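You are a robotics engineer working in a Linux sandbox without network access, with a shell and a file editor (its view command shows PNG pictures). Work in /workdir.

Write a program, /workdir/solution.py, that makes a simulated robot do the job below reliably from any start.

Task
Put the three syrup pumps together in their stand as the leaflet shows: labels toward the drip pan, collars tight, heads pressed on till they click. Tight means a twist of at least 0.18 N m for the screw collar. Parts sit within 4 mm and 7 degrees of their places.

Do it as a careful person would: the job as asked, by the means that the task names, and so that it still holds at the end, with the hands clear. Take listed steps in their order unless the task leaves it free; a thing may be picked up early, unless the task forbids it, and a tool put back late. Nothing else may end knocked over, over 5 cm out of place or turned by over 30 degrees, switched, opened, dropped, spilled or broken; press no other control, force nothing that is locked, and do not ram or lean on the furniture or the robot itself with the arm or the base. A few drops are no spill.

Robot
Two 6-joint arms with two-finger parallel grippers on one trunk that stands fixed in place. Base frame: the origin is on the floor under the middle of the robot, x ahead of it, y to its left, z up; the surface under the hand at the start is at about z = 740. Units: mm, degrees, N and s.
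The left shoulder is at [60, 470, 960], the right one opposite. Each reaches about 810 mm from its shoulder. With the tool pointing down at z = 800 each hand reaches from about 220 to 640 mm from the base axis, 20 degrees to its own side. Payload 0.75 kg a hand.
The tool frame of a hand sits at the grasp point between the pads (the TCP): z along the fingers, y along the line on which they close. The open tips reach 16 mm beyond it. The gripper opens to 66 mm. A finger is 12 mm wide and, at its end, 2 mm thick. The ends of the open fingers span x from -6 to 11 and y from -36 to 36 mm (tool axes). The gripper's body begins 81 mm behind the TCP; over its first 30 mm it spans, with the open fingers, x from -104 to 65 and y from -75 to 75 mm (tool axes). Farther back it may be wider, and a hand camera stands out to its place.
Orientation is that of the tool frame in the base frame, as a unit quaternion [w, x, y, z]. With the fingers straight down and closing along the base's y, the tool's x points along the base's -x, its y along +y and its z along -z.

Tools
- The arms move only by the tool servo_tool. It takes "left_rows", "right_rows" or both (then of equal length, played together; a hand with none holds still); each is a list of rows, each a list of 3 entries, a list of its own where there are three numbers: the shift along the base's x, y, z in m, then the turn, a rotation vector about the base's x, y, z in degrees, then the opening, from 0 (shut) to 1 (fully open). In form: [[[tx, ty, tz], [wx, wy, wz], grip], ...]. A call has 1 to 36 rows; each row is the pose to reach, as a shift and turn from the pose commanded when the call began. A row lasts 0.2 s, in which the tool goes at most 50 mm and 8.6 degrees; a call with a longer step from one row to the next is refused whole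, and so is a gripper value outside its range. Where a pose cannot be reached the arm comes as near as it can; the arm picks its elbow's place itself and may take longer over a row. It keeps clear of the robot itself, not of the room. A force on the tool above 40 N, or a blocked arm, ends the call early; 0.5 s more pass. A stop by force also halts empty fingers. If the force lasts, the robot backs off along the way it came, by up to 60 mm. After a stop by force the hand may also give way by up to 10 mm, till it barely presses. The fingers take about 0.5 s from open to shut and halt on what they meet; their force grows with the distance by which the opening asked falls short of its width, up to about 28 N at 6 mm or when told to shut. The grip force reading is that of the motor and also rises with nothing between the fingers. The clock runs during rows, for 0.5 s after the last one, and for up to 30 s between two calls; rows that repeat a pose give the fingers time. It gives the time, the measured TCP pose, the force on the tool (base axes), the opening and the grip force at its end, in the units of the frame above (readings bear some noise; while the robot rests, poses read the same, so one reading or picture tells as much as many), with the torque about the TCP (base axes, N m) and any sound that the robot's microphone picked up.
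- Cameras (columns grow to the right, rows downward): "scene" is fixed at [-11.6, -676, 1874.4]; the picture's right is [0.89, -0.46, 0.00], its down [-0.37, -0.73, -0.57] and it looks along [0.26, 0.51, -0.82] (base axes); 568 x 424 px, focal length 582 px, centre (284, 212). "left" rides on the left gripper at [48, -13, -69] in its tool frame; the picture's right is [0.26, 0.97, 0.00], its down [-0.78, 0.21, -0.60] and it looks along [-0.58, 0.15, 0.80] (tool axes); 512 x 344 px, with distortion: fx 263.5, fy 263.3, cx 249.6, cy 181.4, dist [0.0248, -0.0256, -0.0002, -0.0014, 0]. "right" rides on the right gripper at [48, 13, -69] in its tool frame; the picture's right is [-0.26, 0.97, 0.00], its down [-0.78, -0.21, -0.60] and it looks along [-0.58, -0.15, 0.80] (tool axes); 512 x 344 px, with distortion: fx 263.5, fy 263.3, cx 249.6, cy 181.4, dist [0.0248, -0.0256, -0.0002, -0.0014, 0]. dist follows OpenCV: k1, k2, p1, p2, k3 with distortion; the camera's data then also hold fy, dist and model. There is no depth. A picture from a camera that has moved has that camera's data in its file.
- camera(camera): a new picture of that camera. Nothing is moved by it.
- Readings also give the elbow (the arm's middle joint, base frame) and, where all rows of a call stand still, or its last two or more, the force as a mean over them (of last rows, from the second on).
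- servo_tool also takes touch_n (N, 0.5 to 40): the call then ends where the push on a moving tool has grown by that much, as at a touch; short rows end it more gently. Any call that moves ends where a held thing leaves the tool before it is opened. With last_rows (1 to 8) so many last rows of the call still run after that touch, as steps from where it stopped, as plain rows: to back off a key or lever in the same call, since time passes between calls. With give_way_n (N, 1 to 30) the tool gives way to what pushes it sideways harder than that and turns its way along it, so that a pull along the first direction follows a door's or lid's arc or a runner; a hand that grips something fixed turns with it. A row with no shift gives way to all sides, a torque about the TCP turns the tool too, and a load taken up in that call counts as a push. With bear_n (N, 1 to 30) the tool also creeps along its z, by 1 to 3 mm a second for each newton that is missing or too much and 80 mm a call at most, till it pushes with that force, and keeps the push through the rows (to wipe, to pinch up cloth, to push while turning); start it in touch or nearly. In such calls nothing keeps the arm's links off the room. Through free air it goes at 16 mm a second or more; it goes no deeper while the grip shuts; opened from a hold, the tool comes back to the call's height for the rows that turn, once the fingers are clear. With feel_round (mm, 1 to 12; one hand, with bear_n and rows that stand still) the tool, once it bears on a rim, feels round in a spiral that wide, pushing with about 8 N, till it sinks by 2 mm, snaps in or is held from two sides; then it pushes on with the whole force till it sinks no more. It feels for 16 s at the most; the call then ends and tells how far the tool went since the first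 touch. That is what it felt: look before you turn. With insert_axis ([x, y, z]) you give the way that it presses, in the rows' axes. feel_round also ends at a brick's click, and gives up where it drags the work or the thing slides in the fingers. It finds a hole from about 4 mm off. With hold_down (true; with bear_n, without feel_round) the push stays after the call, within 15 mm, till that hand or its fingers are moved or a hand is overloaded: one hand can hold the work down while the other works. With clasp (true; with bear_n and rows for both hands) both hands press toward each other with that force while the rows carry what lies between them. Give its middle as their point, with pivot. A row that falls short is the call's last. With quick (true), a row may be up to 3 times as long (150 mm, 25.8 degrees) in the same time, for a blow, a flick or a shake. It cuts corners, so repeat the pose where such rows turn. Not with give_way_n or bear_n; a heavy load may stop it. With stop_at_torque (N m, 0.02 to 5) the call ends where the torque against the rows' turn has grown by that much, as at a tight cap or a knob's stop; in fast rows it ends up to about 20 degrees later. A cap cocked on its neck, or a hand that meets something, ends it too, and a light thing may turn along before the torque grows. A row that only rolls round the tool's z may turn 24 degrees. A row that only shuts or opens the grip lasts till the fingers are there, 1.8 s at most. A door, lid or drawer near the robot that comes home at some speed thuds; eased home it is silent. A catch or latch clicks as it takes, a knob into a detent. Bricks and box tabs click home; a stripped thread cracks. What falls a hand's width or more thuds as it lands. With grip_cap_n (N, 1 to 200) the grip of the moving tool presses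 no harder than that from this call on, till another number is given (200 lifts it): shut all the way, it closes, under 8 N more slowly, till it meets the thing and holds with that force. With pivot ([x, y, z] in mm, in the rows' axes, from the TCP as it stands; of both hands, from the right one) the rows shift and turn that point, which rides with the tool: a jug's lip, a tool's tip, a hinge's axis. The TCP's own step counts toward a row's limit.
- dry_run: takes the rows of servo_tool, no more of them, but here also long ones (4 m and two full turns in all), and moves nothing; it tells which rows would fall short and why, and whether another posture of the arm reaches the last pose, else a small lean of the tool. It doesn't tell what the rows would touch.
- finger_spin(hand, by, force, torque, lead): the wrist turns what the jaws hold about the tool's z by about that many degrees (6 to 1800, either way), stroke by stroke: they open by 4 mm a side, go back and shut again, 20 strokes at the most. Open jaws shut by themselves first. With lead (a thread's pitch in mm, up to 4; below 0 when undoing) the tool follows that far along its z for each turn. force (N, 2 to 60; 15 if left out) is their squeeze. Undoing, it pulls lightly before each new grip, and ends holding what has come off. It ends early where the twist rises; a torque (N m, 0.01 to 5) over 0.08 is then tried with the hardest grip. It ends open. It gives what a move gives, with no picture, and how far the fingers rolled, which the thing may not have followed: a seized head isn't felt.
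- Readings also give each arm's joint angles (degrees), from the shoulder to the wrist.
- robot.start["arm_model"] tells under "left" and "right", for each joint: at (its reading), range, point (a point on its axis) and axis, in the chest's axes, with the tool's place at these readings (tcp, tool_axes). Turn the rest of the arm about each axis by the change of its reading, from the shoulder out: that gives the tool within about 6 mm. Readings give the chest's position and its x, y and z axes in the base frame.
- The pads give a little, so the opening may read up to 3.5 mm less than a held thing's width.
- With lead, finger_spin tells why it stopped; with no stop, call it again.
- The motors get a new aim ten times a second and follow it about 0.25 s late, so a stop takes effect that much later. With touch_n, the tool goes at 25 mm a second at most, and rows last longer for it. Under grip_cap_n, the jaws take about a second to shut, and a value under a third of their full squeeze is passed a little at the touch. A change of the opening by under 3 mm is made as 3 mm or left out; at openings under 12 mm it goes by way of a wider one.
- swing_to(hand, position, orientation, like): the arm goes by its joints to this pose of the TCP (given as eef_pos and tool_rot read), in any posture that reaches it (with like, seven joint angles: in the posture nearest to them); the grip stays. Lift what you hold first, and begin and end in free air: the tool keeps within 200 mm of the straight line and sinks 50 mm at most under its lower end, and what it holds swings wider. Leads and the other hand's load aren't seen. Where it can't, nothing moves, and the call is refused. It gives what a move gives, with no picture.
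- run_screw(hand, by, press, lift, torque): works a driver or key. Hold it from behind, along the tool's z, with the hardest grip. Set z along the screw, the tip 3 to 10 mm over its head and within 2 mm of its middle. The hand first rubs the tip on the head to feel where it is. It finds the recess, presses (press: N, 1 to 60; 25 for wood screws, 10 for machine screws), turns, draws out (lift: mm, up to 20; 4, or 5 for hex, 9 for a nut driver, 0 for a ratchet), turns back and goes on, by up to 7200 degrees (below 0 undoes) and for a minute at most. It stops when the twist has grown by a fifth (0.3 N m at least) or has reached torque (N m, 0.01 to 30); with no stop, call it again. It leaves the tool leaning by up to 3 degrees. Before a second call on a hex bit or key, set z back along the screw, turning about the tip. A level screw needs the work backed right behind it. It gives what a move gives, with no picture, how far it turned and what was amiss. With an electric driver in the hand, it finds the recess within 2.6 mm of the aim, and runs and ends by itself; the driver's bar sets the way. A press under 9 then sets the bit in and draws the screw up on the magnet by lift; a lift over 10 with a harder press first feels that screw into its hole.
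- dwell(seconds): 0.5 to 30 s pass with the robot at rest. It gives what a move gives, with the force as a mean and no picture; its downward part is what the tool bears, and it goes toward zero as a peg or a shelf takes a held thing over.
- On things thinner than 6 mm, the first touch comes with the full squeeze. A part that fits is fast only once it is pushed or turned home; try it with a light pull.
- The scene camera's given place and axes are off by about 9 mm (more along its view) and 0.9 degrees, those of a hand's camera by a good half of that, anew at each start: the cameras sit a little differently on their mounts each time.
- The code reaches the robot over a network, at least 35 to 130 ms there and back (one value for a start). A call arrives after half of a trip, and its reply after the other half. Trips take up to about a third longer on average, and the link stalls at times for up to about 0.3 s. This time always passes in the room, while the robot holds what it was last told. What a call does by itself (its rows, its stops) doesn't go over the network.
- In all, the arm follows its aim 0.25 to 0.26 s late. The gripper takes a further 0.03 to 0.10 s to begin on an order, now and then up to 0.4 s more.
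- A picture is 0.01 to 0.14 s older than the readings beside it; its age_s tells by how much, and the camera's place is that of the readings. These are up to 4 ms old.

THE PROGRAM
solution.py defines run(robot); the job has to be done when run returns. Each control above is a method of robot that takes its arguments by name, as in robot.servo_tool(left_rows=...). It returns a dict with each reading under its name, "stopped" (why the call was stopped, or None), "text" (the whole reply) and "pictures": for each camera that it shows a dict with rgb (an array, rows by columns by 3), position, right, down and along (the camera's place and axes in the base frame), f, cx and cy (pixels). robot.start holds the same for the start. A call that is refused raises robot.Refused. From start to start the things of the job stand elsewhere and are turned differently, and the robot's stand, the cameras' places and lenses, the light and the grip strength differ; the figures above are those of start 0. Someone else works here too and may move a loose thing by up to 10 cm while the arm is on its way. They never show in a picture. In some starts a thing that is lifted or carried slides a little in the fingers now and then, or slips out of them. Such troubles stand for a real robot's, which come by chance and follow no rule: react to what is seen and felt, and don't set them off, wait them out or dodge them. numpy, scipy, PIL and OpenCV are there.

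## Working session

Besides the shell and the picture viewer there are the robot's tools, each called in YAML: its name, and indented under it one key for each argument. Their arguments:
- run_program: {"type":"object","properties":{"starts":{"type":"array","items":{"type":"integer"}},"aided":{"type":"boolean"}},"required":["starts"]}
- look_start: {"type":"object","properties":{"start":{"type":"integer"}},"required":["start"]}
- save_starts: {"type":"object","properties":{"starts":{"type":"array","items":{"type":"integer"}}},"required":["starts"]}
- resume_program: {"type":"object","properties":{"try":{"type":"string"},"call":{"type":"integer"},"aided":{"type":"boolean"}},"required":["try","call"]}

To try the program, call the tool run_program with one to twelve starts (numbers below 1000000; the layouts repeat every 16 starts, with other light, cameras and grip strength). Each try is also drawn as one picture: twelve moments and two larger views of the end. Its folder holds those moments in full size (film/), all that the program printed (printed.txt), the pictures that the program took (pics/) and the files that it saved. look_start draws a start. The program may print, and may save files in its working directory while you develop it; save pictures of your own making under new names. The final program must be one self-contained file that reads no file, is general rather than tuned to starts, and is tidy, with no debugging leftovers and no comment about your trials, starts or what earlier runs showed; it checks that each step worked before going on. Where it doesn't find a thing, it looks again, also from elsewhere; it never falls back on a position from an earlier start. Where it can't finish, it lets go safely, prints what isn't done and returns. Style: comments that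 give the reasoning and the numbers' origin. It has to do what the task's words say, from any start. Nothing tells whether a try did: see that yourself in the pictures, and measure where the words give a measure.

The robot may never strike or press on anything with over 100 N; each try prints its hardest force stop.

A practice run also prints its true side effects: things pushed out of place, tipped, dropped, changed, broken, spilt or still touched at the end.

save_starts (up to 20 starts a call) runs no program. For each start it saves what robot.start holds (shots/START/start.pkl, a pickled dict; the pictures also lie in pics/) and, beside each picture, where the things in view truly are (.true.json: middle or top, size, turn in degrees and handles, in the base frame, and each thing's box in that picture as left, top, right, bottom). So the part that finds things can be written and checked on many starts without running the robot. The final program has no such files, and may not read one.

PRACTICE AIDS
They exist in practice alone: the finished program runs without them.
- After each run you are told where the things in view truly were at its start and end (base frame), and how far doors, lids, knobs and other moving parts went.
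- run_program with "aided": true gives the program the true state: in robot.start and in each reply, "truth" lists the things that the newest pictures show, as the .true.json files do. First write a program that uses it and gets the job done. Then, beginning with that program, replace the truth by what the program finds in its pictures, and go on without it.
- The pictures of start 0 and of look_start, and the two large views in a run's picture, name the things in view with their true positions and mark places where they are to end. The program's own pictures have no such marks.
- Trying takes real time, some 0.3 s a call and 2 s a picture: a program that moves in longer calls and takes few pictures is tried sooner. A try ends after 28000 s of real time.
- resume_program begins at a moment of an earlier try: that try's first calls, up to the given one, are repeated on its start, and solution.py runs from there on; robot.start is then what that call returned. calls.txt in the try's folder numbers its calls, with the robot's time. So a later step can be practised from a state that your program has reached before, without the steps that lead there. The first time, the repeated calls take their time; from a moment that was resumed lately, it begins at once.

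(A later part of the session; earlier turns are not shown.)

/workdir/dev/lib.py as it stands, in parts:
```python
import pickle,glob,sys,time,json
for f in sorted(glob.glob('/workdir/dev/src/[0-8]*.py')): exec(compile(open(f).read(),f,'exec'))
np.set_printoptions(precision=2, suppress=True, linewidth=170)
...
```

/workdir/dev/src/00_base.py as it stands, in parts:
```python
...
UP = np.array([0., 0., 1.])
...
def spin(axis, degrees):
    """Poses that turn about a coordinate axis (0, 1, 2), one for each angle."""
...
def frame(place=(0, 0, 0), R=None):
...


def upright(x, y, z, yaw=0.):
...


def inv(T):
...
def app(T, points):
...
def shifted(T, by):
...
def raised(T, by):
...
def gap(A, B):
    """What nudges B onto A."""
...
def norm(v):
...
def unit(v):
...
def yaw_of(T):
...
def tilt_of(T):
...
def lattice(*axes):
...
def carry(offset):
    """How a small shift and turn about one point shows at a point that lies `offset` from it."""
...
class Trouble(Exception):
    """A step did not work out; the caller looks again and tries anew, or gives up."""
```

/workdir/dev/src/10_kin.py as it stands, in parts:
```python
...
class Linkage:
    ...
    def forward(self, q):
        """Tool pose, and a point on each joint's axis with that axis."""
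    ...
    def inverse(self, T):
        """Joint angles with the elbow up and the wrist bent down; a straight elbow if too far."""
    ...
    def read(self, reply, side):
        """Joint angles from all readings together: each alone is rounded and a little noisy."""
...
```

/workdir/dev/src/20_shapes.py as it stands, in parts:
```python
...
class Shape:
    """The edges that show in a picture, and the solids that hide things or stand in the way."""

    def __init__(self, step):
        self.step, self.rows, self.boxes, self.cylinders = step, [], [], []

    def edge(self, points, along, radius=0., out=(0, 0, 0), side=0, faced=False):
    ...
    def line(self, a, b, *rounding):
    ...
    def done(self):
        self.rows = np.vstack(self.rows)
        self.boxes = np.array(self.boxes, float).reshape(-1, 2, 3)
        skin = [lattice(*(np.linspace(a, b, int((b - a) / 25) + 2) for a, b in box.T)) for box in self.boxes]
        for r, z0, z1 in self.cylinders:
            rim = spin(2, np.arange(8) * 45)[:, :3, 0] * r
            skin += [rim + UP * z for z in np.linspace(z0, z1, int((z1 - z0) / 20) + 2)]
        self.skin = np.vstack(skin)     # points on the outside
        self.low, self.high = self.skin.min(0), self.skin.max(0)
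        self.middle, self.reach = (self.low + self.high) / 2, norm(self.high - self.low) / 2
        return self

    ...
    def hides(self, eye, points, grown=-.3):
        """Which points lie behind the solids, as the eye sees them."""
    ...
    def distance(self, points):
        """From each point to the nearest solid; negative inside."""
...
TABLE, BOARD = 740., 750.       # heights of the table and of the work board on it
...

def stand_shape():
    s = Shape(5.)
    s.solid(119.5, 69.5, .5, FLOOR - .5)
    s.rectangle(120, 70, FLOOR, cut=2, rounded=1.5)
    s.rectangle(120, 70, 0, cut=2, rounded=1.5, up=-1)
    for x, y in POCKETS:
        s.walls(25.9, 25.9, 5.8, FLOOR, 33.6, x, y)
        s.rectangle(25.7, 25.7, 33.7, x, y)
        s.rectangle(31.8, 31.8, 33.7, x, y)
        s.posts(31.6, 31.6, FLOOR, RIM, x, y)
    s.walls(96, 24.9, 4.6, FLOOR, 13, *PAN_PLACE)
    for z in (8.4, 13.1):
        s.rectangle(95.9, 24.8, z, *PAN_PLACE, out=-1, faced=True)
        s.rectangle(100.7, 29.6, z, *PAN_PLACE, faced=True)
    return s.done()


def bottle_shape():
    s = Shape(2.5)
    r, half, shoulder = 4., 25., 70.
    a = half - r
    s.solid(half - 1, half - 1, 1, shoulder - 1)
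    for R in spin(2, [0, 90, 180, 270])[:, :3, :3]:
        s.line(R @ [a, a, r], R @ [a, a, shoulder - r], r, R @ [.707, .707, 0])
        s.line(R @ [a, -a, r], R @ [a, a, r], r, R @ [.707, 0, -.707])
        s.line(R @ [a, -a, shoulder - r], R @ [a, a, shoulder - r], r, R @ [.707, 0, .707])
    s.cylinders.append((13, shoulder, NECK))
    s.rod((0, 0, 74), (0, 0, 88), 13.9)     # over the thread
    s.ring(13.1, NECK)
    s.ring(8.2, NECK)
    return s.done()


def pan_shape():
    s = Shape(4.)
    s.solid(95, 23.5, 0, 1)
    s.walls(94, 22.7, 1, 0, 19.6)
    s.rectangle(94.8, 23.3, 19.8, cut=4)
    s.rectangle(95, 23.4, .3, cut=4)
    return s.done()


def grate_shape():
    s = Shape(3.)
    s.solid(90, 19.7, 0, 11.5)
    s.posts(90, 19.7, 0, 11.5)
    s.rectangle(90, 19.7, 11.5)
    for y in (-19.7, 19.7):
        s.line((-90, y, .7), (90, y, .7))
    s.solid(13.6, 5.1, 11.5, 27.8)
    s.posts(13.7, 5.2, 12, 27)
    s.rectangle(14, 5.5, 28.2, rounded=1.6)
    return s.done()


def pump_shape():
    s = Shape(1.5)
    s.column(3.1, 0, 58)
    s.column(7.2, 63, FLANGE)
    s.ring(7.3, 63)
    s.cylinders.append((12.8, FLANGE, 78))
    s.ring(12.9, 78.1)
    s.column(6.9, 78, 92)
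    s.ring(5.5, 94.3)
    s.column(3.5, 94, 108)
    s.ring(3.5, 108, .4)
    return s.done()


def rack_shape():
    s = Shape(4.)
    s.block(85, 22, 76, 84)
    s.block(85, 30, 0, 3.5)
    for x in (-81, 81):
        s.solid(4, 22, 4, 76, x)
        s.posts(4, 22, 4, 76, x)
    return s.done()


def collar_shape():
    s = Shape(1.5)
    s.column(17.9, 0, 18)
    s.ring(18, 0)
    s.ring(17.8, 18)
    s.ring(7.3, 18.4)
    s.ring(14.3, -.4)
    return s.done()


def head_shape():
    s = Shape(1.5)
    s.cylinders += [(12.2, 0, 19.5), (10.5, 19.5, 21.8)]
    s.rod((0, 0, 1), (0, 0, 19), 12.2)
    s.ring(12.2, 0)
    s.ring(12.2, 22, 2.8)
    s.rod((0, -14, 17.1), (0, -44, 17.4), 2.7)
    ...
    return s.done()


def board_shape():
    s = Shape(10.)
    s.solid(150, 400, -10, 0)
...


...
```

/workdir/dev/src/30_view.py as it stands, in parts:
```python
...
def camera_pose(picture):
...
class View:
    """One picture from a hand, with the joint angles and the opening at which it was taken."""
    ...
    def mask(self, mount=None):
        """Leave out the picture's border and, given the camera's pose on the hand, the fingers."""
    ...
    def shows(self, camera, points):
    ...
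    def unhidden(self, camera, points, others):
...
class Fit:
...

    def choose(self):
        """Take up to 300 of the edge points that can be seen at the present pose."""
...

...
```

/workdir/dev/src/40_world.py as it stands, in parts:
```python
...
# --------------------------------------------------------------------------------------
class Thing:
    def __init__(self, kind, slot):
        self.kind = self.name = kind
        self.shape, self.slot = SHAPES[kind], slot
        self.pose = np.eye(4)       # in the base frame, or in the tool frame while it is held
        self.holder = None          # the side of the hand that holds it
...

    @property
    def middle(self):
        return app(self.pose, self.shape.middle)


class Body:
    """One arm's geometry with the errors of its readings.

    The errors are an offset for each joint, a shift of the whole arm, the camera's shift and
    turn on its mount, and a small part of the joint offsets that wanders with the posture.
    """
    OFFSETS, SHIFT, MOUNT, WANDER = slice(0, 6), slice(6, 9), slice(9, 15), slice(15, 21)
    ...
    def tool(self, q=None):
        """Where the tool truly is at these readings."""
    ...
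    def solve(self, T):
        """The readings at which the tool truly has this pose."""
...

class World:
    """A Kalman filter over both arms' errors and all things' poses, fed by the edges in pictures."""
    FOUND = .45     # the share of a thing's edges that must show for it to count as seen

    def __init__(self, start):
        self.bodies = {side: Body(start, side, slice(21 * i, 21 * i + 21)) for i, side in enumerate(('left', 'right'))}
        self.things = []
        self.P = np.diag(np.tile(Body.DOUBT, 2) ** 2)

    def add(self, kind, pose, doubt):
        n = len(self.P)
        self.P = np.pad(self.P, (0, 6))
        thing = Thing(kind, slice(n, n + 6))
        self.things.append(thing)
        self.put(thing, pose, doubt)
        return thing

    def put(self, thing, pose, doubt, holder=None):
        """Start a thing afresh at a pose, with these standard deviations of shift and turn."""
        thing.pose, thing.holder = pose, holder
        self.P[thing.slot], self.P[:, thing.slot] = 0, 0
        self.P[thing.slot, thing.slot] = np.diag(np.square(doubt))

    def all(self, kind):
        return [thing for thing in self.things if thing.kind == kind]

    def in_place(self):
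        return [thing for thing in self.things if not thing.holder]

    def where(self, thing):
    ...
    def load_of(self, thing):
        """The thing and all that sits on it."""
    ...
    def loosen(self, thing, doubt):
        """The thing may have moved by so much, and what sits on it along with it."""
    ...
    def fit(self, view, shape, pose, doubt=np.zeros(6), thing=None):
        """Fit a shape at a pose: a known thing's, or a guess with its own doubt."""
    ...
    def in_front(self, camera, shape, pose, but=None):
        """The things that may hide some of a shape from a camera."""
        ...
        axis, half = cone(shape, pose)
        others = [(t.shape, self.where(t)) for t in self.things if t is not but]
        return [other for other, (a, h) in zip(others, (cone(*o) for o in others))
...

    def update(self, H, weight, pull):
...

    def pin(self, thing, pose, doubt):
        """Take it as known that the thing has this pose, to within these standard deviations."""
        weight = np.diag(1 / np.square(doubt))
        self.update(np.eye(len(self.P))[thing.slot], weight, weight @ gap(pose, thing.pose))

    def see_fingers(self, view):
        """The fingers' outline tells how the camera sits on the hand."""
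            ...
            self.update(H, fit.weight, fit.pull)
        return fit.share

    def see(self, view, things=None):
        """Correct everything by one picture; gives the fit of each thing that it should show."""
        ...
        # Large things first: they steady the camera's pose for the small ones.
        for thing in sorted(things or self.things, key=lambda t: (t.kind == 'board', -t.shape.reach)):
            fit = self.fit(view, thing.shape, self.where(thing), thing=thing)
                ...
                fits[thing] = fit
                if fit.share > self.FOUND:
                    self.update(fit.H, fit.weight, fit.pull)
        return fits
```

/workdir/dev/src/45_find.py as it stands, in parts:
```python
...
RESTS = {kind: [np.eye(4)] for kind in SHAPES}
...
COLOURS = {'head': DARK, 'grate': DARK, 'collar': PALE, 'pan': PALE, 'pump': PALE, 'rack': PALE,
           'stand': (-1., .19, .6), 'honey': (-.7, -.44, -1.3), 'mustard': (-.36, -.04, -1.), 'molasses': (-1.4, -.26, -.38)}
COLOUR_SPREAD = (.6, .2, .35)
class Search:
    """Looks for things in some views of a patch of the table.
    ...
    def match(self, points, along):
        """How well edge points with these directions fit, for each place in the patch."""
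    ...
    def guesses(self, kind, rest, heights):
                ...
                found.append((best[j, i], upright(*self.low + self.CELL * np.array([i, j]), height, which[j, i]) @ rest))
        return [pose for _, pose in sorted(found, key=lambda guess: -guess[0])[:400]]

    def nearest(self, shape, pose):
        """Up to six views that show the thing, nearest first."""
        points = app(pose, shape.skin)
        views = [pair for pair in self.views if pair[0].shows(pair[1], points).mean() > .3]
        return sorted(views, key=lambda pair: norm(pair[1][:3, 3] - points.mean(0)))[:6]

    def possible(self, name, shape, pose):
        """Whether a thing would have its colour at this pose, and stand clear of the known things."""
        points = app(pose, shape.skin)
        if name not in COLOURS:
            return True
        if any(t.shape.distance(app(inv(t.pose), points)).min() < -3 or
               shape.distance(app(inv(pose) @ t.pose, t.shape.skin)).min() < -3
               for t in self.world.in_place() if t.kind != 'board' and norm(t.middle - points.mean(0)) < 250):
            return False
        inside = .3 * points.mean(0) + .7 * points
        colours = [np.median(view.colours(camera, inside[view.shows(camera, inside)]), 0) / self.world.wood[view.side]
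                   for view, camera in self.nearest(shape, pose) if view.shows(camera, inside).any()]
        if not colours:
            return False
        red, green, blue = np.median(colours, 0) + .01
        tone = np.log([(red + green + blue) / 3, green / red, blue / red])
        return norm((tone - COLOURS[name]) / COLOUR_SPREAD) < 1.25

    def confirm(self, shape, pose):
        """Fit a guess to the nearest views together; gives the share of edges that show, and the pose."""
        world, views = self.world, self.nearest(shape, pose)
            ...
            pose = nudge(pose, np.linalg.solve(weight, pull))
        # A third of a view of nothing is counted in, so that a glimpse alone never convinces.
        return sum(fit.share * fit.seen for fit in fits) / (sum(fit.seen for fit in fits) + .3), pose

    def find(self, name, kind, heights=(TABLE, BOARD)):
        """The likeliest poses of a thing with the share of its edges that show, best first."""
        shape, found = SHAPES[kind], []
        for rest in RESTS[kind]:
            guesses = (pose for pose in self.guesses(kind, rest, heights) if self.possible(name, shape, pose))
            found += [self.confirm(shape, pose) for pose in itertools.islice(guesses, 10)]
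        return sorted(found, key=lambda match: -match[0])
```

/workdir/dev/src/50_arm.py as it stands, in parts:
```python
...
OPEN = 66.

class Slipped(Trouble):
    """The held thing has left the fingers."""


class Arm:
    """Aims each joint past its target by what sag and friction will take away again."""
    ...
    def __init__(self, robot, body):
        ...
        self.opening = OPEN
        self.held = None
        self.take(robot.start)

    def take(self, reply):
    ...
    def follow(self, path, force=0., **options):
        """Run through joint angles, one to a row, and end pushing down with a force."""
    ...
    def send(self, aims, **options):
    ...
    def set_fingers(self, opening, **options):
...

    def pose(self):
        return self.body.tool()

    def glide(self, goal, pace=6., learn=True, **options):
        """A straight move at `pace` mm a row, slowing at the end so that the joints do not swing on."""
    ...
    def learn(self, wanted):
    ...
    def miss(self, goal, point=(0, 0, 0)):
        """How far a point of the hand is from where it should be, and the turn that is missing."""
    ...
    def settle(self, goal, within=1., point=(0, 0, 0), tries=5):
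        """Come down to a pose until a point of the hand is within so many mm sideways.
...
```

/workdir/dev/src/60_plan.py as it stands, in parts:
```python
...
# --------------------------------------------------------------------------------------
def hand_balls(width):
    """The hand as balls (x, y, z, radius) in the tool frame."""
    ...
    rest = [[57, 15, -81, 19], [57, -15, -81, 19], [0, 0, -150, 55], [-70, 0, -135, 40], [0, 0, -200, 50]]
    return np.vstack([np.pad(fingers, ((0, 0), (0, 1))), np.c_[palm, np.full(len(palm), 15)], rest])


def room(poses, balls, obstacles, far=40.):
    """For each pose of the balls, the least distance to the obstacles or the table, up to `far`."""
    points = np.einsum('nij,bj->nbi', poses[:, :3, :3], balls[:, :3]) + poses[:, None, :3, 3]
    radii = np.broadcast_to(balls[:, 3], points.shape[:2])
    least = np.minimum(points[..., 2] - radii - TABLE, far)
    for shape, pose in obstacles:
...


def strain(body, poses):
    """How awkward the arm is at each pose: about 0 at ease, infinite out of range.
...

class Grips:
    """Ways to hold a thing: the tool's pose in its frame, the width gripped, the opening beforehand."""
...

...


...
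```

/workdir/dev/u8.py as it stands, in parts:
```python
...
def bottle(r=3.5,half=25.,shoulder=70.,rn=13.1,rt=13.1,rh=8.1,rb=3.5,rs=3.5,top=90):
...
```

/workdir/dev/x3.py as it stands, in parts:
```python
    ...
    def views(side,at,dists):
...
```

```bash
cd /workdir/dev; cp -r src src_old; python - <<'EOF'
import re
def edit(p,*pairs):
    p='/workdir/dev/src/'+p; s=open(p).read()
    for a,b in pairs:
        assert a in s,(p,a)
        s=s.replace(a,b)
    open(p,'w').write(s)
edit('20_shapes.py',
('''    def __init__(self, step):
        self.step, self.rows, self.boxes, self.cylinders = step, [], [], []
''','''    def __init__(self, step, crisp=1.):
        """`step` is the spacing of the edge points, `crisp` the share of them that a picture usually shows."""
        self.step, self.crisp, self.rows, self.boxes, self.cylinders = step, crisp, [], [], []
'''),
('def stand_shape():\n    s = Shape(5.)','def stand_shape():\n    s = Shape(5., .93)'),
('def bottle_shape():\n    s = Shape(2.5)','def bottle_shape():\n    s = Shape(2.5, .85)'),
('def pan_shape():\n    s = Shape(4.)','def pan_shape():\n    s = Shape(4., .85)'),
('def grate_shape():\n    s = Shape(3.)','def grate_shape():\n    s = Shape(3., .88)'),
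('def pump_shape():\n    s = Shape(1.5)','def pump_shape():\n    s = Shape(1.5, .65)'),
('def rack_shape():\n    s = Shape(4.)','def rack_shape():\n    s = Shape(4., .75)'),
('def collar_shape():\n    s = Shape(1.5)','def collar_shape():\n    s = Shape(1.5, .8)'),
('def head_shape():\n    s = Shape(1.5)','def head_shape():\n    s = Shape(1.5, .97)'),
('def board_shape():\n    s = Shape(10.)','def board_shape():\n    s = Shape(10., .8)'),
('''    return s.done()


SHAPES =''','''    return s.done()


SHAPES ='''),
("int((b - a) / 25) + 2) for a, b in box.T","int((b - a) / 20) + 2) for a, b in box.T"),
)
edit('30_view.py',
('''    def choose(self):''','''    @property
    def grade(self):
        """About 1 where the thing is, about a half where it is not."""
        return self.share / self.shape.crisp

    @property
    def good(self):
        """The wider the search was, the more edges match by chance."""
        return self.grade > .66 + .2 * np.clip((self.doubt - 3) / 12, 0, 1)

    def choose(self):'''))
edit('40_world.py',
('''    def __init__(self, kind, slot):
        self.kind = self.name = kind
        self.shape, self.slot = SHAPES[kind], slot
''','''    def __init__(self, name, slot):
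        self.name, self.kind = name, 'bottle' if name in SYRUPS else name
        self.shape, self.slot = SHAPES[self.kind], slot
        self.lost = True            # its place is not known
        self.misses = 0             # pictures in a row that should have shown it and did not
        self.faces = np.zeros(4)    # of a bottle: the evidence for the label on each face
'''),
('class Thing:','''SYRUPS = ('honey', 'mustard', 'molasses')       # the leaflet's order, from the pan's side left to right


class Thing:'''),
('''    FOUND = .45     # the share of a thing's edges that must show for it to count as seen
''',''),
('''        self.things = []
        self.P = np.diag(np.tile(Body.DOUBT, 2) ** 2)

    def add(self, kind, pose, doubt):
        n = len(self.P)
        self.P = np.pad(self.P, (0, 6))
        thing = Thing(kind, slice(n, n + 6))
        self.things.append(thing)
        self.put(thing, pose, doubt)
        return thing

    def put(self, thing, pose, doubt, holder=None):
        """Start a thing afresh at a pose, with these standard deviations of shift and turn."""
        thing.pose, thing.holder = pose, holder
        self.P[thing.slot], self.P[:, thing.slot] = 0, 0
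        self.P[thing.slot, thing.slot] = np.diag(np.square(doubt))
''','''        names = ('stand', 'board', 'rack', 'pan', 'grate') + SYRUPS + ('pump', 'collar', 'head') * 3
        self.things = [Thing(name, slice(42 + 6 * i, 48 + 6 * i)) for i, name in enumerate(names)]
        self.P = np.diag(np.r_[Body.DOUBT, Body.DOUBT, np.zeros(6 * len(names))] ** 2)
        self.wood = {}      # the board's colour in each camera

    def put(self, thing, pose, doubt, holder=None, base=None):
        """Start a thing afresh at a pose, to within these standard deviations; on a base, from that base."""
        thing.pose, thing.holder, thing.base, thing.lost, thing.misses = pose, holder, base, False, 0
        G = np.eye(len(self.P))
        G[thing.slot] = 0
        if base:
            G[thing.slot, base.slot] = carry(pose[:3, 3] - base.pose[:3, 3])
        self.P = G @ self.P @ G.T
        self.P[thing.slot, thing.slot] += np.diag(np.square(doubt))

    def move(self, thing, pose, doubt):
        """The thing has turned up at another pose, and what sits on it has gone along."""
        riders = [(other, inv(thing.pose) @ other.pose) for other in self.things if other.base is thing]
        self.put(thing, pose, doubt, base=None if thing.lost else thing.base)
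        for other, place in riders:
            other.lost = False
            self.move(other, pose @ place, PLAY)

    def lose(self, thing):
        thing.pose, thing.holder, thing.base = self.where(thing), None, None
        thing.faces[:] = 0
        for other in self.load_of(thing):
            other.lost = True
'''),
('''        return [thing for thing in self.things if thing.kind == kind]
''','''        return [thing for thing in self.things if kind in (thing.kind, thing.name)]

    def known(self):
        return [thing for thing in self.things if not thing.lost]
'''),
("return [thing for thing in self.things if not thing.holder]","return [thing for thing in self.known() if not thing.holder]"),
("for t in self.things if t is not but]","for t in self.known() if t is not but]"),
('''    def pin(self, thing, pose, doubt):
        """Take it as known that the thing has this pose, to within these standard deviations."""
        weight = np.diag(1 / np.square(doubt))
        self.update(np.eye(len(self.P))[thing.slot], weight, weight @ gap(pose, thing.pose))
''','''    def pin(self, thing, seat, doubt):
        """Take it as known that the thing has this pose on its base, to within these standard deviations."""
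        H = np.eye(len(self.P))[thing.slot]
        H[:, thing.base.slot] = -carry(thing.pose[:3, 3] - thing.base.pose[:3, 3])
        weight = np.diag(1 / np.square(doubt))
        self.update(H, weight, weight @ gap(thing.base.pose @ seat, thing.pose))
'''),
("        return fit.share\n",""),
("sorted(things or self.things, key","sorted(things or self.known(), key"),
('''                if fit.share > self.FOUND:
                    self.update(fit.H, fit.weight, fit.pull)
        return fits
''','''                if fit.good:
                    self.update(fit.H, fit.weight, fit.pull)
                    thing.misses = 0
                    if thing.kind == 'bottle':
                        self.see_label(view, thing)
                elif fit.seen > .5 and fit.scale.mean() > .7:
                    thing.misses += 1
        return fits

    def see_label(self, view, bottle):
        """No syrup has any blue in it, so the white label stands out from the face below it in blue."""
        camera, pose = self.camera(view), self.where(bottle)
        others = self.in_front(camera, bottle.shape, pose, bottle)
        for face in range(4):
            T = pose @ spin(2, 90 * face)
            points = app(T, lattice([-25], [29, 33, 41, 44, 53, 56], np.linspace(-16, 16, 6))[:, [2, 0, 1]])
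            sight = camera[:3, 3] - points.mean(0)
            facing = -unit(sight) @ T[:3, 1]
            shown = view.unhidden(camera, points, others)
            if facing > .25 and norm(sight) < 420 and shown[:12].mean() > .45 and shown[12:].mean() > .45:
                blue = view.colours(camera, points)[:, 2] / self.wood[view.side][2]
                step = np.median(blue[12:][shown[12:]]) - np.median(blue[:12][shown[:12]])
                # A label makes 0.4 to 1 of the board's blue, a bare face about none.
                bottle.faces[face] += np.clip((step - .28) * 9, -2.5, 4) * min(2 * facing, 1) * shown.mean()
'''),
('class World:','''PLAY = (.5, .5, .3, .2, .2, .7)     # how closely a part lies where its base holds it, in mm and degrees


class World:'''))
edit('45_find.py',
('''        views = [pair for pair in self.views if pair[0].shows(pair[1], points).mean() > .3]
        return sorted(views, key=lambda pair: norm(pair[1][:3, 3] - points.mean(0)))[:6]
''','''        distances = [norm(camera[:3, 3] - points.mean(0)) for _, camera in self.views]
        return [self.views[i] for i in np.argsort(distances) if distances[i] < 400 + shape.reach
                and self.views[i][0].shows(self.views[i][1], points).mean() > min(.3, 30 / shape.reach)][:6]
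'''),
('''        """Whether a thing would have its colour at this pose, and stand clear of the known things."""
        points = app(pose, shape.skin)
        if name not in COLOURS:
            return True
        if any(t.shape.distance(app(inv(t.pose), points)).min() < -3 or
               shape.distance(app(inv(pose) @ t.pose, t.shape.skin)).min() < -3
               for t in self.world.in_place() if t.kind != 'board' and norm(t.middle - points.mean(0)) < 250):
            return False
        inside = .3 * points.mean(0) + .7 * points
        colours = [np.median(view.colours(camera, inside[view.shows(camera, inside)]), 0) / self.world.wood[view.side]
                   for view, camera in self.nearest(shape, pose) if view.shows(camera, inside).any()]
        if not colours:
            return False
        red, green, blue = np.median(colours, 0) + .01
        tone = np.log([(red + green + blue) / 3, green / red, blue / red])
        return norm((tone - COLOURS[name]) / COLOUR_SPREAD) < 1.25
''','''        """Whether a thing at this pose would rest on something, cut into nothing and have its colour."""
        if name not in COLOURS:
            return True
        points = app(pose, shape.skin)
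        gaps = [points[:, 2].min() - TABLE]
        for other in self.world.in_place():
            if norm(other.middle - points.mean(0)) < other.shape.reach + shape.reach + 5:
                gaps += [other.shape.distance(app(inv(other.pose), points)).min(),
                         shape.distance(app(inv(pose) @ other.pose, other.shape.skin)).min()]
        if not -4.5 < min(gaps) < 6:
            return False
        inside, misfits = .3 * points.mean(0) + .7 * points, []
        for view, camera in self.nearest(shape, pose):
            shown = view.shows(camera, inside)
            if shown.any():
                red, green, blue = np.median(view.colours(camera, inside[shown]), 0) / self.world.wood[view.side] + .01
                tone = np.log([(red + green + blue) / 3, green / red, blue / red])
                misfits.append(norm((tone - COLOURS[name]) / COLOUR_SPREAD))
        # In some of the views another thing may stand in front.
        return len(misfits) > 0 and np.percentile(misfits, 30) < 1.2
'''),
('''gives the share of edges that show, and the pose."""''','''gives its grade and the pose."""'''),
('''        # A third of a view of nothing is counted in, so that a glimpse alone never convinces.
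        return sum(fit.share * fit.seen for fit in fits) / (sum(fit.seen for fit in fits) + .3), pose
''','''        # A little of nothing is counted in, so that a glimpse alone never convinces.
        return sum(fit.grade * fit.seen for fit in fits) / (sum(fit.seen for fit in fits) + .15), pose
'''),
('''    def find(self, name, kind, heights=(TABLE, BOARD)):
        """The likeliest poses of a thing with the share of its edges that show, best first."""
        shape, found = SHAPES[kind], []
        for rest in RESTS[kind]:
            guesses = (pose for pose in self.guesses(kind, rest, heights) if self.possible(name, shape, pose))
            found += [self.confirm(shape, pose) for pose in itertools.islice(guesses, 10)]
        return sorted(found, key=lambda match: -match[0])
''','''    def find(self, thing, heights):
        """The likeliest poses of a thing, each with its grade, best first."""
        found = []
        for rest in RESTS[thing.kind]:
            guesses = (pose for pose in self.guesses(thing.kind, rest, heights)
                       if self.possible(thing.name, thing.shape, pose))
            found += [self.confirm(thing.shape, pose) for pose in itertools.islice(guesses, 8)]
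        return sorted(found, key=lambda match: -match[0])
'''),
("for _, pose in sorted(found, key=lambda guess: -guess[0])[:400]]","for _, pose in sorted(found, key=lambda guess: -guess[0])[:300]]"),
)
edit('50_arm.py',
('''class Slipped(Trouble):
    """The held thing has left the fingers."""


''',''),
('''        self.held = None
        self.take(robot.start)
''','''        self.held, self.parked = None, False
        self.take(robot.start)
'''),
('''    def pose(self):
        return self.body.tool()
''','''    def relax(self):
        """Aim at the middle of each joint's dead band: the hand then stays put and presses on nothing."""
        self.way = np.zeros(6)
        self.follow([self.body.q])

    def roll(self, by, step, **options):
        """Turn the last joint alone, so many degrees to a row."""
        start, rows = self.aim, int(np.ceil(abs(by) / step))
        try:
            for aims in np.array_split(np.linspace(start, start + [0, 0, 0, 0, 0, by], rows + 1)[1:], rows // 36 + 1):
                self.send(aims, **options)
        except Trouble:
            if 'torque' not in self.reply['stopped'] and 'twist' not in self.reply['stopped']:
                raise
            self.aim = np.r_[start[:5], self.body.q[5]]

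    def twist(self):
        """The torque of the last joint in N m, as the mean of some readings."""
        moments = [self.reply[self.side + '_moment']]
        moments += [self.robot.dwell(seconds=.5)[self.side + '_moment'] for _ in range(2)]
        return -np.mean(moments, 0) @ self.pose()[:3, 2]

    def pose(self):
        return self.body.tool()
'''))
EOF
grep -n "stopped" ../runs/023_start7/printed.txt | head -3; head -5 ../runs/023_start7/printed.txt | cut -c1-600; python - <<'EOF'
import pickle,glob,collections
c=collections.Counter()
for f in glob.glob('/workdir/runs/*/log.pkl'):
    if '024' in f or '025' in f: continue
    for x in pickle.load(open(f,'rb'))['calls']:
        if x[3].get('stopped'): c[x[3]['stopped'][:200]]+=1
        for l in x[3]['text'].split('\n'):
            if 'heard' in l: c[l]+=1
print(c)
EOF
```

```text
2:stopped in row 29 (right hand): the torque grew by the amount asked; the commanded pose is now the measured one
[(-140.8, 0.7, 0.11)] ([-0.4, 0.5, 86.7], 162, 1, [836.0, 855.0]) ([-79.0, 30.5, 53.9], -2, 1, [758.0, 849.0]) 26.5 35.2
stopped in row 29 (right hand): the torque grew by the amount asked; the commanded pose is now the measured one
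[(-59.2, 0.0, -0.11)] ([0.2, -0.2, 85.7], 81, 0, [835.0, 853.0]) ([-79.0, 30.5, 52.9], -1, 0, [758.0, 848.0]) 26.6 35.4
[(-58.8, 1.1, 0.15), (-57.6, 1.4, 0.36), (-56.2, 1.5, 0.36), (-54.9, 1.7, 0.35)] ([0.2, -0.2, 85.7], 80, 0, [835.0, 853.0]) ([-78.3, 29.8, 52.9], -2, 0, [758.0, 848.0]) 27.2 35.4
checkpoint 320Traceback (most recent call last):
  File "<stdin>", line 5, in <module>
KeyError: 'calls'
```

```bash
cd /workdir/dev; sed -i "s/if 'torque' not in self.reply\['stopped'\] and 'twist' not in self.reply\['stopped'\]:/if 'torque grew' not in self.reply['stopped']:/" src/50_arm.py
python - <<'EOF'
p='/workdir/dev/src/60_plan.py'; s=open(p).read()
s=s[:s.index('class Grips:')]+'''def effort(body, poses):
    """The strain, and the lean of the tool: an upright hand sees and places best."""
    return strain(body, poses) + ((180 - tilt_of(poses)) / 35) ** 2


class Grips:
    """Ways to hold a thing: the tool's pose in its frame, the width gripped, the opening beforehand."""
    PAD = (3., 0., 8.)      # the middle of the pads' lower ends, in the tool frame

    def __init__(self, spots, tilts):
        rows = [(upright(x, y, z, yaw) @ spin(1, 180 - tilt) @ frame(np.negative(self.PAD)), width, cost)
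                for x, y, z, yaws, width, cost in spots for yaw in yaws for tilt in tilts]
        self.holds, self.widths, self.costs = (np.array(column) for column in zip(*rows))
        self.openings = np.minimum(self.widths + 16, OPEN)


AROUND = np.arange(0, 360, 15)
LEANS = (0, 10, 20, 28, 36, 44, -12)
ANY_LEAN = LEANS + (-28, -46, -54, -62, -76, -90, 62, 76, 90, 105, 120, 134, 180, -160, -136, -118)
GRIPS = {
    'stand': Grips([(x, 30, 25, (90, 270), 26, .3) for x in (-39, 39)] + [(0, 1.2, 25, (0, 180), 6, 0)] +
                   [(x, 1.2, 25, (0, 180), 6, 2) for x in (-78, 78)] + [(0, 58.8, 25, (0, 180), 6, 1.5)], LEANS),
    # By the neck, or, to stand it up again, by the body near its centre of weight.
    'bottle': Grips([(0, 0, 81, AROUND, 26, 0), (0, 0, 50, AROUND[::6], 50, 2)], ANY_LEAN),
    # Round the whole pan the rear finger would meet the bottles, so it is pinched by a wall.
    'pan': Grips([(x, y, 13, (0, 180), 2, abs(x) / 40) for x in (-35, 0, 35) for y in (-23.3, 23.3)], LEANS),
    'grate': Grips([(0, 0, 22, (0, 180), 11, 0), (0, 0, 22, (90, 270), 28, .5)], LEANS),
    'pump': Grips([(0, 0, 87, AROUND, 13.4, 0)], ANY_LEAN),
    'collar': Grips([(0, 0, 11, AROUND, 36, 0), (0, 0, 7.5, AROUND[::2], 36, 1)], ANY_LEAN),
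    # The fingers keep 55 degrees or more away from the spout, unless they come from its side.
    'head': Grips([(0, 0, 13, [a + b for a in (90, 270) for b in range(-36, 37, 12)], 24, 0),
                   (0, 0, 8, (0, 180, 12, 168, 192, 348), 24, 2)], ANY_LEAN),
}
'''
open(p,'w').write(s)
EOF
git rm -q --cached x 2>/dev/null; rm src/70_job.py
cat > src/70_move.py <<'EOF'


# --------------------------------------------------------------------------------------
# Getting about
# --------------------------------------------------------------------------------------
class Mover:
    def __init__(self, robot):
        self.robot = robot
        self.world = World(robot.start)
        self.arms = [Arm(robot, body) for body in self.world.bodies.values()]
        self.stand, self.board = self.world.things[:2]

    def obstacles(self, but=()):
        return [(thing.shape, thing.pose) for thing in self.world.in_place() if thing not in but]

    def balls(self, arm):
        """The hand and what it holds."""
        balls = hand_balls(max(arm.width, arm.opening))
        if arm.held:
            balls = np.vstack([balls, as_balls(app(arm.held.pose, arm.held.shape.skin))])
        return balls

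    def lifted(self, arm, pose, by):
        """Joint angles for a pose raised by so much, drawn in toward the shoulder if that is too far."""
        pose = raised(pose, by)
        wrist = app(pose, -UP * arm.links.lengths[2]) - arm.links.shoulder
        level = np.sqrt(max(.98 * arm.links.lengths[:2].sum() ** 2 - wrist[2] ** 2, 1))
        return arm.body.solve(shifted(pose, np.r_[wrist[:2] * min(level / norm(wrist[:2]) - 1, 0), 0]))

    def travel(self, arm, goal, floor=0.):
        for other in self.arms:
            if other is not arm:
                self.park(other)
        arm.parked = False
        self.go(arm, goal, floor)

    def park(self, arm):
        """Out to its own side, high above everything."""
        if not arm.parked:
            self.go(arm, upright(330, arm.links.shoulder[1], 1030) @ spin(1, 180), HIGH)
            arm.parked = True

    def go(self, arm, goal, floor):
        """Up, across and down again, no higher than it takes to pass everything by 20 mm."""
        start, balls, obstacles = arm.pose(), self.balls(arm), self.obstacles()
        heights = np.array([start[2, 3], goal[2, 3]])
        enough = 20
        if norm(gap(goal, start) / [40, 40, 100, 20, 20, 20]) < 1:
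            enough = min(20, room(np.array([start, goal]), balls, obstacles).min() - 1)
        for level in np.arange(max(heights.min(), floor), 1200, 15):
            rises = np.maximum(level - heights, 0)
            across = np.linspace(self.lifted(arm, start, rises[0]), self.lifted(arm, goal, rises[1]), 25)
            if room(np.array([arm.body.tool(q) for q in across]), balls, obstacles).min() >= enough:
                break
        way = np.array([arm.body.q] + [self.lifted(arm, start, h) for h in np.linspace(0, rises[0], 6)[1:]] +
                       list(across) + [self.lifted(arm, goal, h) for h in np.linspace(rises[1], 0, 6)[1:]])
        poses = np.array([arm.links.forward(q)[0] for q in way])
        steps = np.array([gap(a, b) for a, b in zip(poses[1:], poses)])
        # On average 22 mm or 4.5 degrees to a row, starting and ending softly.
        clock = np.r_[0, np.cumsum(np.maximum(norm(steps[:, :3]) / 22, norm(steps[:, 3:]) / 4.5) + 1e-6)]
        ticks = clock[-1] * (1 - np.cos(np.linspace(0, np.pi, int(clock[-1]) + 4)[1:])) / 2
        arm.follow(np.array([np.interp(ticks, clock, joint) for joint in way.T]).T)
        arm.learn(way[-1])
EOF
python - <<'EOF'
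p='/workdir/dev/src/60_plan.py'; s=open(p).read()
s=s.replace('''def hand_balls(width):''','''HIGH = 940.     # with the tool this high, the fingers pass over a finished bottle (892) by 30 mm


def as_balls(points):
    return np.pad(points, ((0, 0), (0, 1)))


def hand_balls(width):''').replace("np.pad(fingers, ((0, 0), (0, 1)))","as_balls(fingers)")
open(p,'w').write(s)
EOF
cat > src/72_look.py <<'EOF'


# --------------------------------------------------------------------------------------
# Looking
# --------------------------------------------------------------------------------------
FIELD = (200, -500), (740, 680)     # corners of the part of the table that the hands can reach
ASTRAY = (3, 3, 2, 2, 2, 4)         # how far off a thing may be when it has only just been found


class Observer(Mover):
    def snap(self, arm):
        picture = self.robot.camera(camera=arm.side)['pictures'][arm.side]
        view = View(picture, arm.side, arm.links.inverse(camera_pose(picture) @ inv(arm.body.nominal)), arm.width)
        view.mask(arm.body.mount)
        return view

    def look(self, arm, thing):
        """Take a picture, correct everything by it, and tell whether it shows a thing where it should be."""
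        fit = self.world.see(self.snap(arm)).get(thing)
        return fit is not None and fit.good

    def vantage(self, arm, points, distance, earlier=(), along=None, floor=0.):
        """A pose from which the camera sees some points clear of the fingers: its cost, it, the line of sight.

        The line of sight is to differ from the earlier ones, and to run along a given one if there is one.
        """
        yaw, tilt, roll = lattice(AROUND, [-25, -12, 0, 15, 30, 42], [-15, 0, 15]).T
        poses = spin(2, yaw) @ spin(1, 180 - tilt) @ spin(0, roll)
        eyes = poses @ arm.body.mount
        sights = eyes[:, :3, :3] @ unit(np.array([0, -.22, 1]))     # 12 degrees off the middle, away from the fingers
        places = points.mean(0) - sights * distance
        poses[:, :3, 3] = places - eyes[:, :3, 3]
        cost = .5 * effort(arm.body, poses) + norm(arm.body.solve(poses) - arm.body.q) / 200 + arm.parked
        cost += sum(3 * np.exp(-(norm(sights - before) / .45) ** 2) for before in earlier)
        cost += 0 if along is None else 8 * norm(sights - along) ** 2
        cost[poses[:, 2, 3] < floor] = np.inf
        obstacles, best = self.obstacles(), (np.inf, None, None)
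        screens = [(shape, pose) for shape, pose in obstacles if shape.distance(app(inv(pose), points)).max() > 3]
        for i in np.argsort(cost):
            if cost[i] >= best[0]:
                break
            if room(poses[i, None], self.balls(arm), obstacles)[0] > 22:
                hidden = np.any([shape.hides(app(inv(pose), places[i]), app(inv(pose), points))
                                 for shape, pose in screens] + [np.zeros(len(points))], axis=0)
                best = min(best, (cost[i] + 6 * hidden.mean(), poses[i], sights[i]), key=lambda option: option[0])
        return best

    def face(self, points, distance, earlier, arms=None, **wishes):
        """Bring the handiest camera to a vantage; gives its arm, or None if there is no vantage."""
        options = [(*self.vantage(arm, points, distance, earlier[-3:], **wishes), arm) for arm in arms or self.arms]
        _, pose, sight, arm = min(options, key=lambda option: option[0])
        if pose is None:
            return None
        earlier.append(sight)
        self.travel(arm, pose, wishes.get('floor', 0))
        return arm

    def inspect(self, thing):
        """Whether two close pictures from different sides show a thing where it should be."""
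        points = app(thing.pose, thing.shape.skin[::len(thing.shape.skin) // 30 + 1])
        points, earlier, seen = points[points[:, 2] >= np.median(points[:, 2]) - 1], [], 0
        for tries in range(1, 5):
            arm = (self.face(points, 150 + thing.shape.reach / 2, earlier) or
                   self.face(points, 250 + thing.shape.reach / 2, earlier))
            seen += arm is not None and self.look(arm, thing)
            if seen == 2 or tries - seen == 3 - (seen == 0):
                break
        return seen == 2

    def tour(self, targets, arms=None):
        """Pictures of these places from high above, where nothing unknown can be in the way."""
        views, earlier = [], []
        for x, y in targets:
            for inward in (0, .1, .2):
                target = np.array([[x + (300 - x) * inward, y * (1 - inward), BOARD + 20]])
                arm = self.face(target, 280, earlier, arms, floor=HIGH, along=-UP * .4)
                if arm:
                    views.append(self.snap(arm))
                    break
        return views

    def overview(self, shift):
        """Both arms go over their halves in two rows, and both look at the middle."""
        return [view for arm, ys in zip(self.arms, ((10, 70, 220, 370, 520), (90, 30, -110, -240, -370)))
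                for view in self.tour([(x + shift[0], y + shift[1]) for i, y in enumerate(ys)
                                       for x in (360, 560)[::(-1) ** i]], [arm])]

    def calibrate(self, views):
        """Find the stand in a single view; its many crisp edges then tell both arms' errors."""
        world, stand = self.world, self.stand
        for view in views[::3]:
            world.see_fingers(view)
        for view in views:
            view.mask(world.bodies[view.side].mount)
        for view in views:
            for pose in Search(world, [view], *FIELD).guesses('stand', np.eye(4), [BOARD])[:2]:
                fit = world.fit(view, stand.shape, pose, [5, 5, 0, 0, 0, 3])
                if fit.grade > .93 and fit.seen > .5:
                    world.put(stand, pose, [20, 20, .2, .05, .05, 8])
                    for other in sorted(views, key=lambda other: other is not view):
                        world.see(other)
                    return True
        return False

    def survey(self):
        """Find everything, the large things first, and go over the table again for what is missing."""
        world, board, views = self.world, self.board, []
        for shift in ((0, 0), (40, -60), (-40, 60)):
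            views += self.overview(shift)
            if self.stand.lost and not self.calibrate(views):
                continue
            if board.lost:
                pose = Search(world, views, *FIELD).find(board, [BOARD])[0][1]
                world.put(board, upright(*pose[:2, 3], BOARD, yaw_of(pose)), [5, 30, .2, .05, .05, 2])
                for view in views:
                    world.see(view, [board])
                points = app(board.pose, lattice(np.linspace(-130, 130, 8), np.linspace(-380, 380, 20), [0]))
                for side in world.bodies:
                    shots = [(view, world.camera(view)) for view in views if view.side == side]
                    world.wood[side] = np.median(np.vstack([view.colours(camera, points[view.shows(camera, points)])
                                                            for view, camera in shots
                                                            if view.shows(camera, points).any()]), 0)
            for kinds in (('rack', 'pan', 'grate', 'bottle'), ('collar', 'head')):
                self.discover([t for t in world.things if t.lost and t.kind in kinds], views, FIELD, (TABLE, BOARD))
            if all(not thing.lost or thing.kind == 'pump' for thing in world.things):
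                break
        if board.lost:
            raise Trouble('the stand is nowhere to be seen')
        rack = world.all('rack')[0]
        for pump, x in zip(world.all('pump'), (-50, 0, 50) * (not rack.lost)):
            world.put(pump, rack.pose @ frame((x, 0, 8)), [1, 1, .5, .5, .5, .01], base=rack)

    def discover(self, things, views, patch, heights):
        """Search some views for lost things; what is not beyond doubt has to bear a close look."""
        world, search, found = self.world, Search(self.world, views, *patch), {}
        for thing in things:
            if thing.name not in found:
                found[thing.name] = search.find(thing, heights)
            options = (match for match in found[thing.name] if search.possible(thing.name, thing.shape, match[1]))
            for grade, pose in itertools.islice(options, 3):
                if grade < .66:
                    break
                found[thing.name] = [match for match in found[thing.name] if match[1] is not pose]
                world.move(thing, pose, ASTRAY)
                if grade > .9:
                    for view, _ in search.nearest(thing.shape, pose):
                        world.see(view, [thing])
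                    break
                if self.inspect(thing):
                    break
                world.lose(thing)

    def seek(self, thing):
        """Find a thing again: round where it last was, since it is moved by 10 cm at most, then everywhere."""
        self.world.lose(thing)
        centre, reach = thing.middle[:2], 150 + thing.shape.reach
        heights = (TABLE, BOARD)
        for turn in (0, 30):
            around = centre + spin(2, np.arange(0, 360, 60) + turn)[:, :2, 0] * (70 + 2 * turn)
            self.discover([thing], self.tour(np.clip(around, *FIELD)), (centre - reach - 2 * turn, centre + reach + 2 * turn), heights)
            if not thing.lost:
                return
        self.discover([thing], self.overview((0, 0)), FIELD, heights)
        if thing.lost:
            raise Trouble(f'the {thing.name} is nowhere to be seen')

    def find_label(self, bottle):
        """Look at one face after another till the label's is clear, and make that the bottle's front."""
        tried, earlier = np.zeros(4), []
        for _ in range(5):
            if np.diff(np.sort(bottle.faces))[-1] > 3.2:
                break
            options = []
            for face in range(4):
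                T = bottle.pose @ spin(2, 90 * face)
                points = app(T, lattice([-16, 0, 16], [-29], [31, 42, 55]))
                along = unit(T[:3, 1] - UP * .9)
                cost = min(self.vantage(arm, points, 190, along=along)[0] for arm in self.arms)
                options.append((cost + 6 * tried[face] - np.clip(bottle.faces[face], -6, 1) * 1.5, face, points, along))
            _, face, points, along = min(options, key=lambda option: option[0])
            tried[face] += 1
            arm = self.face(points, 190, earlier, along=along)
            if arm:
                self.look(arm, bottle)
        front = bottle.faces.argmax()
        bottle.pose, bottle.faces = bottle.pose @ spin(2, 90 * front), np.roll(bottle.faces, -front)
EOF
cat > src/74_handle.py <<'EOF'


# --------------------------------------------------------------------------------------
# Picking and placing
# --------------------------------------------------------------------------------------
HOVER = 45.     # the hand comes down on a thing from this high
DETOUR = 5.     # what it costs to put a thing down on the way, against the efforts of the arms
# Where to try next when a part misses its opening, in mm: the arm scatters by about 0.7 mm.
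PECKS = [(0, 0), (0, 0), (1, 0), (-1, 0), (0, 1), (0, -1), (1.5, 1.5), (-1.5, -1.5), (1.5, -1.5), (-1.5, 1.5)]


class Handler(Observer):
    def usable(self, arm, holds, openings, pose, rise, thing):
        """The cost of each hold with a thing at a pose, the hand coming down to it from `rise` above."""
        tools = pose @ holds
        cost = effort(arm.body, tools) + .5 * strain(arm.body, raised(tools, rise))
        cost[tilt_of(tools) < 120] = np.inf
        obstacles = self.obstacles([thing])
        for opening in np.unique(openings):
            some = np.isfinite(cost) & (openings == opening)
            if some.any():
                gaps = np.min([room(raised(tools[some], h), hand_balls(opening), obstacles, 15) for h in (0, 20)], 0)
                cost[some] += np.where(gaps > .5, np.exp(-gaps / 3) * 3, np.inf)
        return cost

    def costs(self, thing, pose, rise=HOVER):
        grips = GRIPS[thing.kind]
        return np.array([self.usable(arm, grips.holds, grips.openings, pose, rise, thing) for arm in self.arms])

    def free_poses(self, thing, rests, keep_off=()):
        """Poses on free parts of the board, for each rest and turn: one near the thing, one that both arms reach."""
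        shape, poses = thing.shape, []
        spots = app(self.board.pose, lattice(np.linspace(-120, 120, 9), np.linspace(-360, 360, 25), [0]))
        obstacles = self.obstacles([thing, self.board]) + list(keep_off)
        reaches = np.array([norm((spots - arm.links.shoulder)[:, :2]) for arm in self.arms])
        near = norm(spots - app(self.world.where(thing), shape.middle)) + 2 * np.maximum(reaches.min(0) - 520, 0)
        outside = shape.skin[::len(shape.skin) // 40 + 1]
        for rest, turn in itertools.product(rests, AROUND[::2]):
            T = spin(2, turn) @ rest
            there = shifted(np.repeat(T[None], len(spots), 0), spots - app(T, shape.middle) * [1, 1, 0])
            corners = np.einsum('nij,bj->nbi', inv(self.board.pose) @ there, np.c_[outside, np.ones(len(outside))])
            gaps = room(raised(there, 5), as_balls(outside), obstacles, 35, table=False)
            free = (gaps > 16) & (np.abs(corners[..., :2]) < [146, 396]).all((1, 2))
            crowding = np.where(free, 4 * (35 - gaps), np.inf)
            poses += [there[i] for i in {np.argmin(crowding + near), np.argmin(crowding + 2 * reaches.max(0))} if free[i]]
        return poses

    def plan(self, thing, goals, rise):
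        """The next move toward one of some poses: cost, arm, grip, and a goal's index or a pose on the way.

        Where no one grip serves at both ends, the thing is put down once or twice and taken anew.
        """
        extra = GRIPS[thing.kind].costs
        taking = self.costs(thing, thing.pose) + extra
        ends = 1.5 * np.array([self.costs(thing, goal, rise) for goal in goals])
        targets = list(range(len(goals)))
        if (taking + ends).min() > 2 * DETOUR and np.isfinite(taking).any() and np.isfinite(ends).any():
            lying = raised(thing.pose, -app(thing.pose, thing.shape.skin)[:, 2].min())
            rests = RESTS[thing.kind][:2 if thing.kind == 'collar' and tilt_of(lying) > 135 else 1]
            stops = self.free_poses(thing, rests + [lying] * (45 < tilt_of(lying) < 135 or thing.kind == 'pump'))
            there, onward = np.array([self.costs(thing, stop) for stop in stops]), ends.min(0)
            for _ in range(2 * len(stops[:1])):
                via = there + DETOUR + (there + extra + onward).min((1, 2), keepdims=True)
                onward = np.minimum(onward, via.min(0))
            ends, targets = np.concatenate([ends, via]) if stops else ends, targets + stops
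        total = taking + ends
        i, side, grip = np.unravel_index(total.argmin(), total.shape)
        return total.min(), self.arms[side], grip, targets[i]

    def reach_for(self, arm, thing, hold, opening, within=1.2):
        """Bring the open fingers round a thing, looking at it twice on the way down."""
        wide = room(raised(thing.pose @ hold, HOVER)[None], hand_balls(OPEN), self.obstacles())[0] > 8
        arm.opening = OPEN if wide else opening
        self.travel(arm, raised(thing.pose @ hold, HOVER))
        self.world.loosen(thing, [.5, .5, .2, .2, .2, .5] if thing.base else [1.5, 1.5, .5, .5, .5, 1.5])
        seen = self.look(arm, thing)
        if not seen and not thing.base:
            raise Trouble(f'the {thing.name} is not where it was')
        arm.opening = opening
        arm.glide(raised(thing.pose @ hold, 22))
        if not self.look(arm, thing) and not seen:
            raise Trouble(f'the {thing.name} is not where it was')
        arm.glide(raised(thing.pose @ hold, 6))
        arm.settle(thing.pose @ hold, within)
        if norm(arm.miss(thing.pose @ hold)[:3]) > 4:
            raise Trouble(f'the fingers do not get round the {thing.name}')
        arm.relax()

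    def take(self, arm, thing, grip):
        grips = GRIPS[thing.kind]
        hold = grips.holds[grip]
        self.reach_for(arm, thing, hold, grips.openings[grip])
        arm.set_fingers(0)
        # The pads give, so the opening reads a little less than the width.
        if not -min(4, .6 * grips.widths[grip]) < arm.width - grips.widths[grip] < 4:
            raise Trouble(f'the fingers did not close on the {thing.name}')
        in_hand = inv(arm.pose()) @ thing.pose
        in_hand[1, 3] -= app(in_hand, app(hold, Grips.PAD))[1]      # the fingers have centred it
        self.world.put(thing, in_hand, [1, .4, 1, 1.5, 2, 2], arm.side)
        arm.held, arm.grasp = thing, arm.width

    def watch_load(self, arm):
        """See how the held thing lies in the fingers; it may have slid or swung."""
        thing = arm.held
        if arm.width < arm.grasp - min(4, .6 * arm.grasp):
            raise Trouble(f'the {thing.name} has slipped out')
        view = self.snap(arm)
        for doubt in ([.8, .15, .8, .4, 1.5, 1.5], [5, .3, 5, 1.5, 9, 5]):
            self.world.loosen(thing, doubt)
            fit = self.world.fit(view, thing.shape, self.world.where(thing), thing=thing)
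            if fit.grade > .8:
                break
        self.world.see(view)

    def let_go(self, arm, base=None):
        """Open the fingers without a jolt and draw them away upward."""
        thing, pose = arm.held, self.world.where(arm.held)
        arm.relax()
        arm.set_fingers(arm.width + 14)
        self.world.put(thing, pose, [1.5, 1.5, 2, 2, 2, 2], base=base)
        arm.held = None
        arm.glide(raised(arm.pose(), HOVER), 8)
        arm.opening = OPEN

    def tool_for(self, arm, pose):
        """Where the tool has to be for the held thing to have a pose."""
        tool = pose @ inv(arm.held.pose)
        q = arm.body.solve(tool)
        if norm(gap(arm.body.tool(q), tool)) > 2 or (np.abs(q - arm.links.range.mean(1)) > np.ptp(arm.links.range, axis=1) / 2).any():
            raise Trouble(f'the {arm.held.name} cannot be brought there as it is held')
        return tool

    def put_down(self, arm, pose):
        thing = arm.held
        self.travel(arm, self.tool_for(arm, raised(pose, 25)))
        self.watch_load(arm)
        arm.glide(self.tool_for(arm, raised(pose, 5)))
        arm.glide(self.tool_for(arm, raised(pose, -3)), 2., learn=False)
        self.let_go(arm)
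        if not self.inspect(thing):
            self.seek(thing)

    def put_aside(self, arm):
        """Put the held thing down anywhere that its hold allows."""
        thing = arm.held
        poses = self.free_poses(thing, RESTS[thing.kind])
        costs = [self.usable(arm, inv(thing.pose)[None], np.array([arm.width + 14]), pose, HOVER, thing)[0] for pose in poses]
        if not np.isfinite(costs).any():
            raise Trouble(f'there is no place to put the {thing.name}')
        self.put_down(arm, poses[np.argmin(costs)])

    def insert(self, arm, base, seat, gates, past, within):
        """Lower the held thing to its seat on a base. At each gate, so many mm up, it has to be in line.

        The arm is too soft to feel a touch, but a part that is in line sinks `past` mm on, and one that
        is not stays up. Then it is lifted, looked at, and tried a little to one side.
        """
        thing, world = arm.held, self.world

        def tool(height, aside=(0, 0)):
            return self.tool_for(arm, base.pose @ seat @ frame((*aside, height)))

        def lined_up():
            self.watch_load(arm)
            if self.stand.misses or base.misses > 2:
                raise Trouble('the stand is not where it was')

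        self.travel(arm, tool(gates[0] + 22))
        world.loosen(self.stand, [.7, .7, 0, 0, 0, .3])
        lined_up()
        arm.glide(tool(gates[0] + 9))
        for gate in gates:
            for i, aside in enumerate(PECKS):
                tip = app(thing.pose, UP * (gates[0] - gate if thing.kind == 'pump' else 0))
                if i % 2 == 0 and (i or gate == gates[0]):
                    arm.glide(tool(gate + 7))
                    lined_up()
                if i or gate == gates[0]:
                    arm.settle(tool(gate + 3, aside), within, tip)
                arm.glide(tool(gate - past, aside), 3., learn=False)
                if self.height(thing, base, seat) < gate - min(past / 2, gate / 2 + 1):
                    break
            else:
                raise Trouble(f'the {thing.name} does not go in')

    def height(self, thing, base, seat):
        return (inv(base.pose @ seat) @ self.world.where(thing))[2, 3]
EOF
python - <<'EOF'
p='/workdir/dev/src/60_plan.py'; s=open(p).read()
s=s.replace("def room(poses, balls, obstacles, far=40.):","def room(poses, balls, obstacles, far=40., table=True):").replace("least = np.minimum(points[..., 2] - radii - TABLE, far)","least = np.minimum(points[..., 2] - radii - (TABLE if table else 0), far)")
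open(p,'w').write(s)
p='/workdir/dev/src/50_arm.py'; s=open(p).read()
s=s.replace("        self.held, self.parked = None, False\n","        self.held, self.grasp = None, 0.    # the thing in the fingers, and their opening as they took it\n        self.parked = False\n")
open(p,'w').write(s)
EOF
```

```text
(no output)
```

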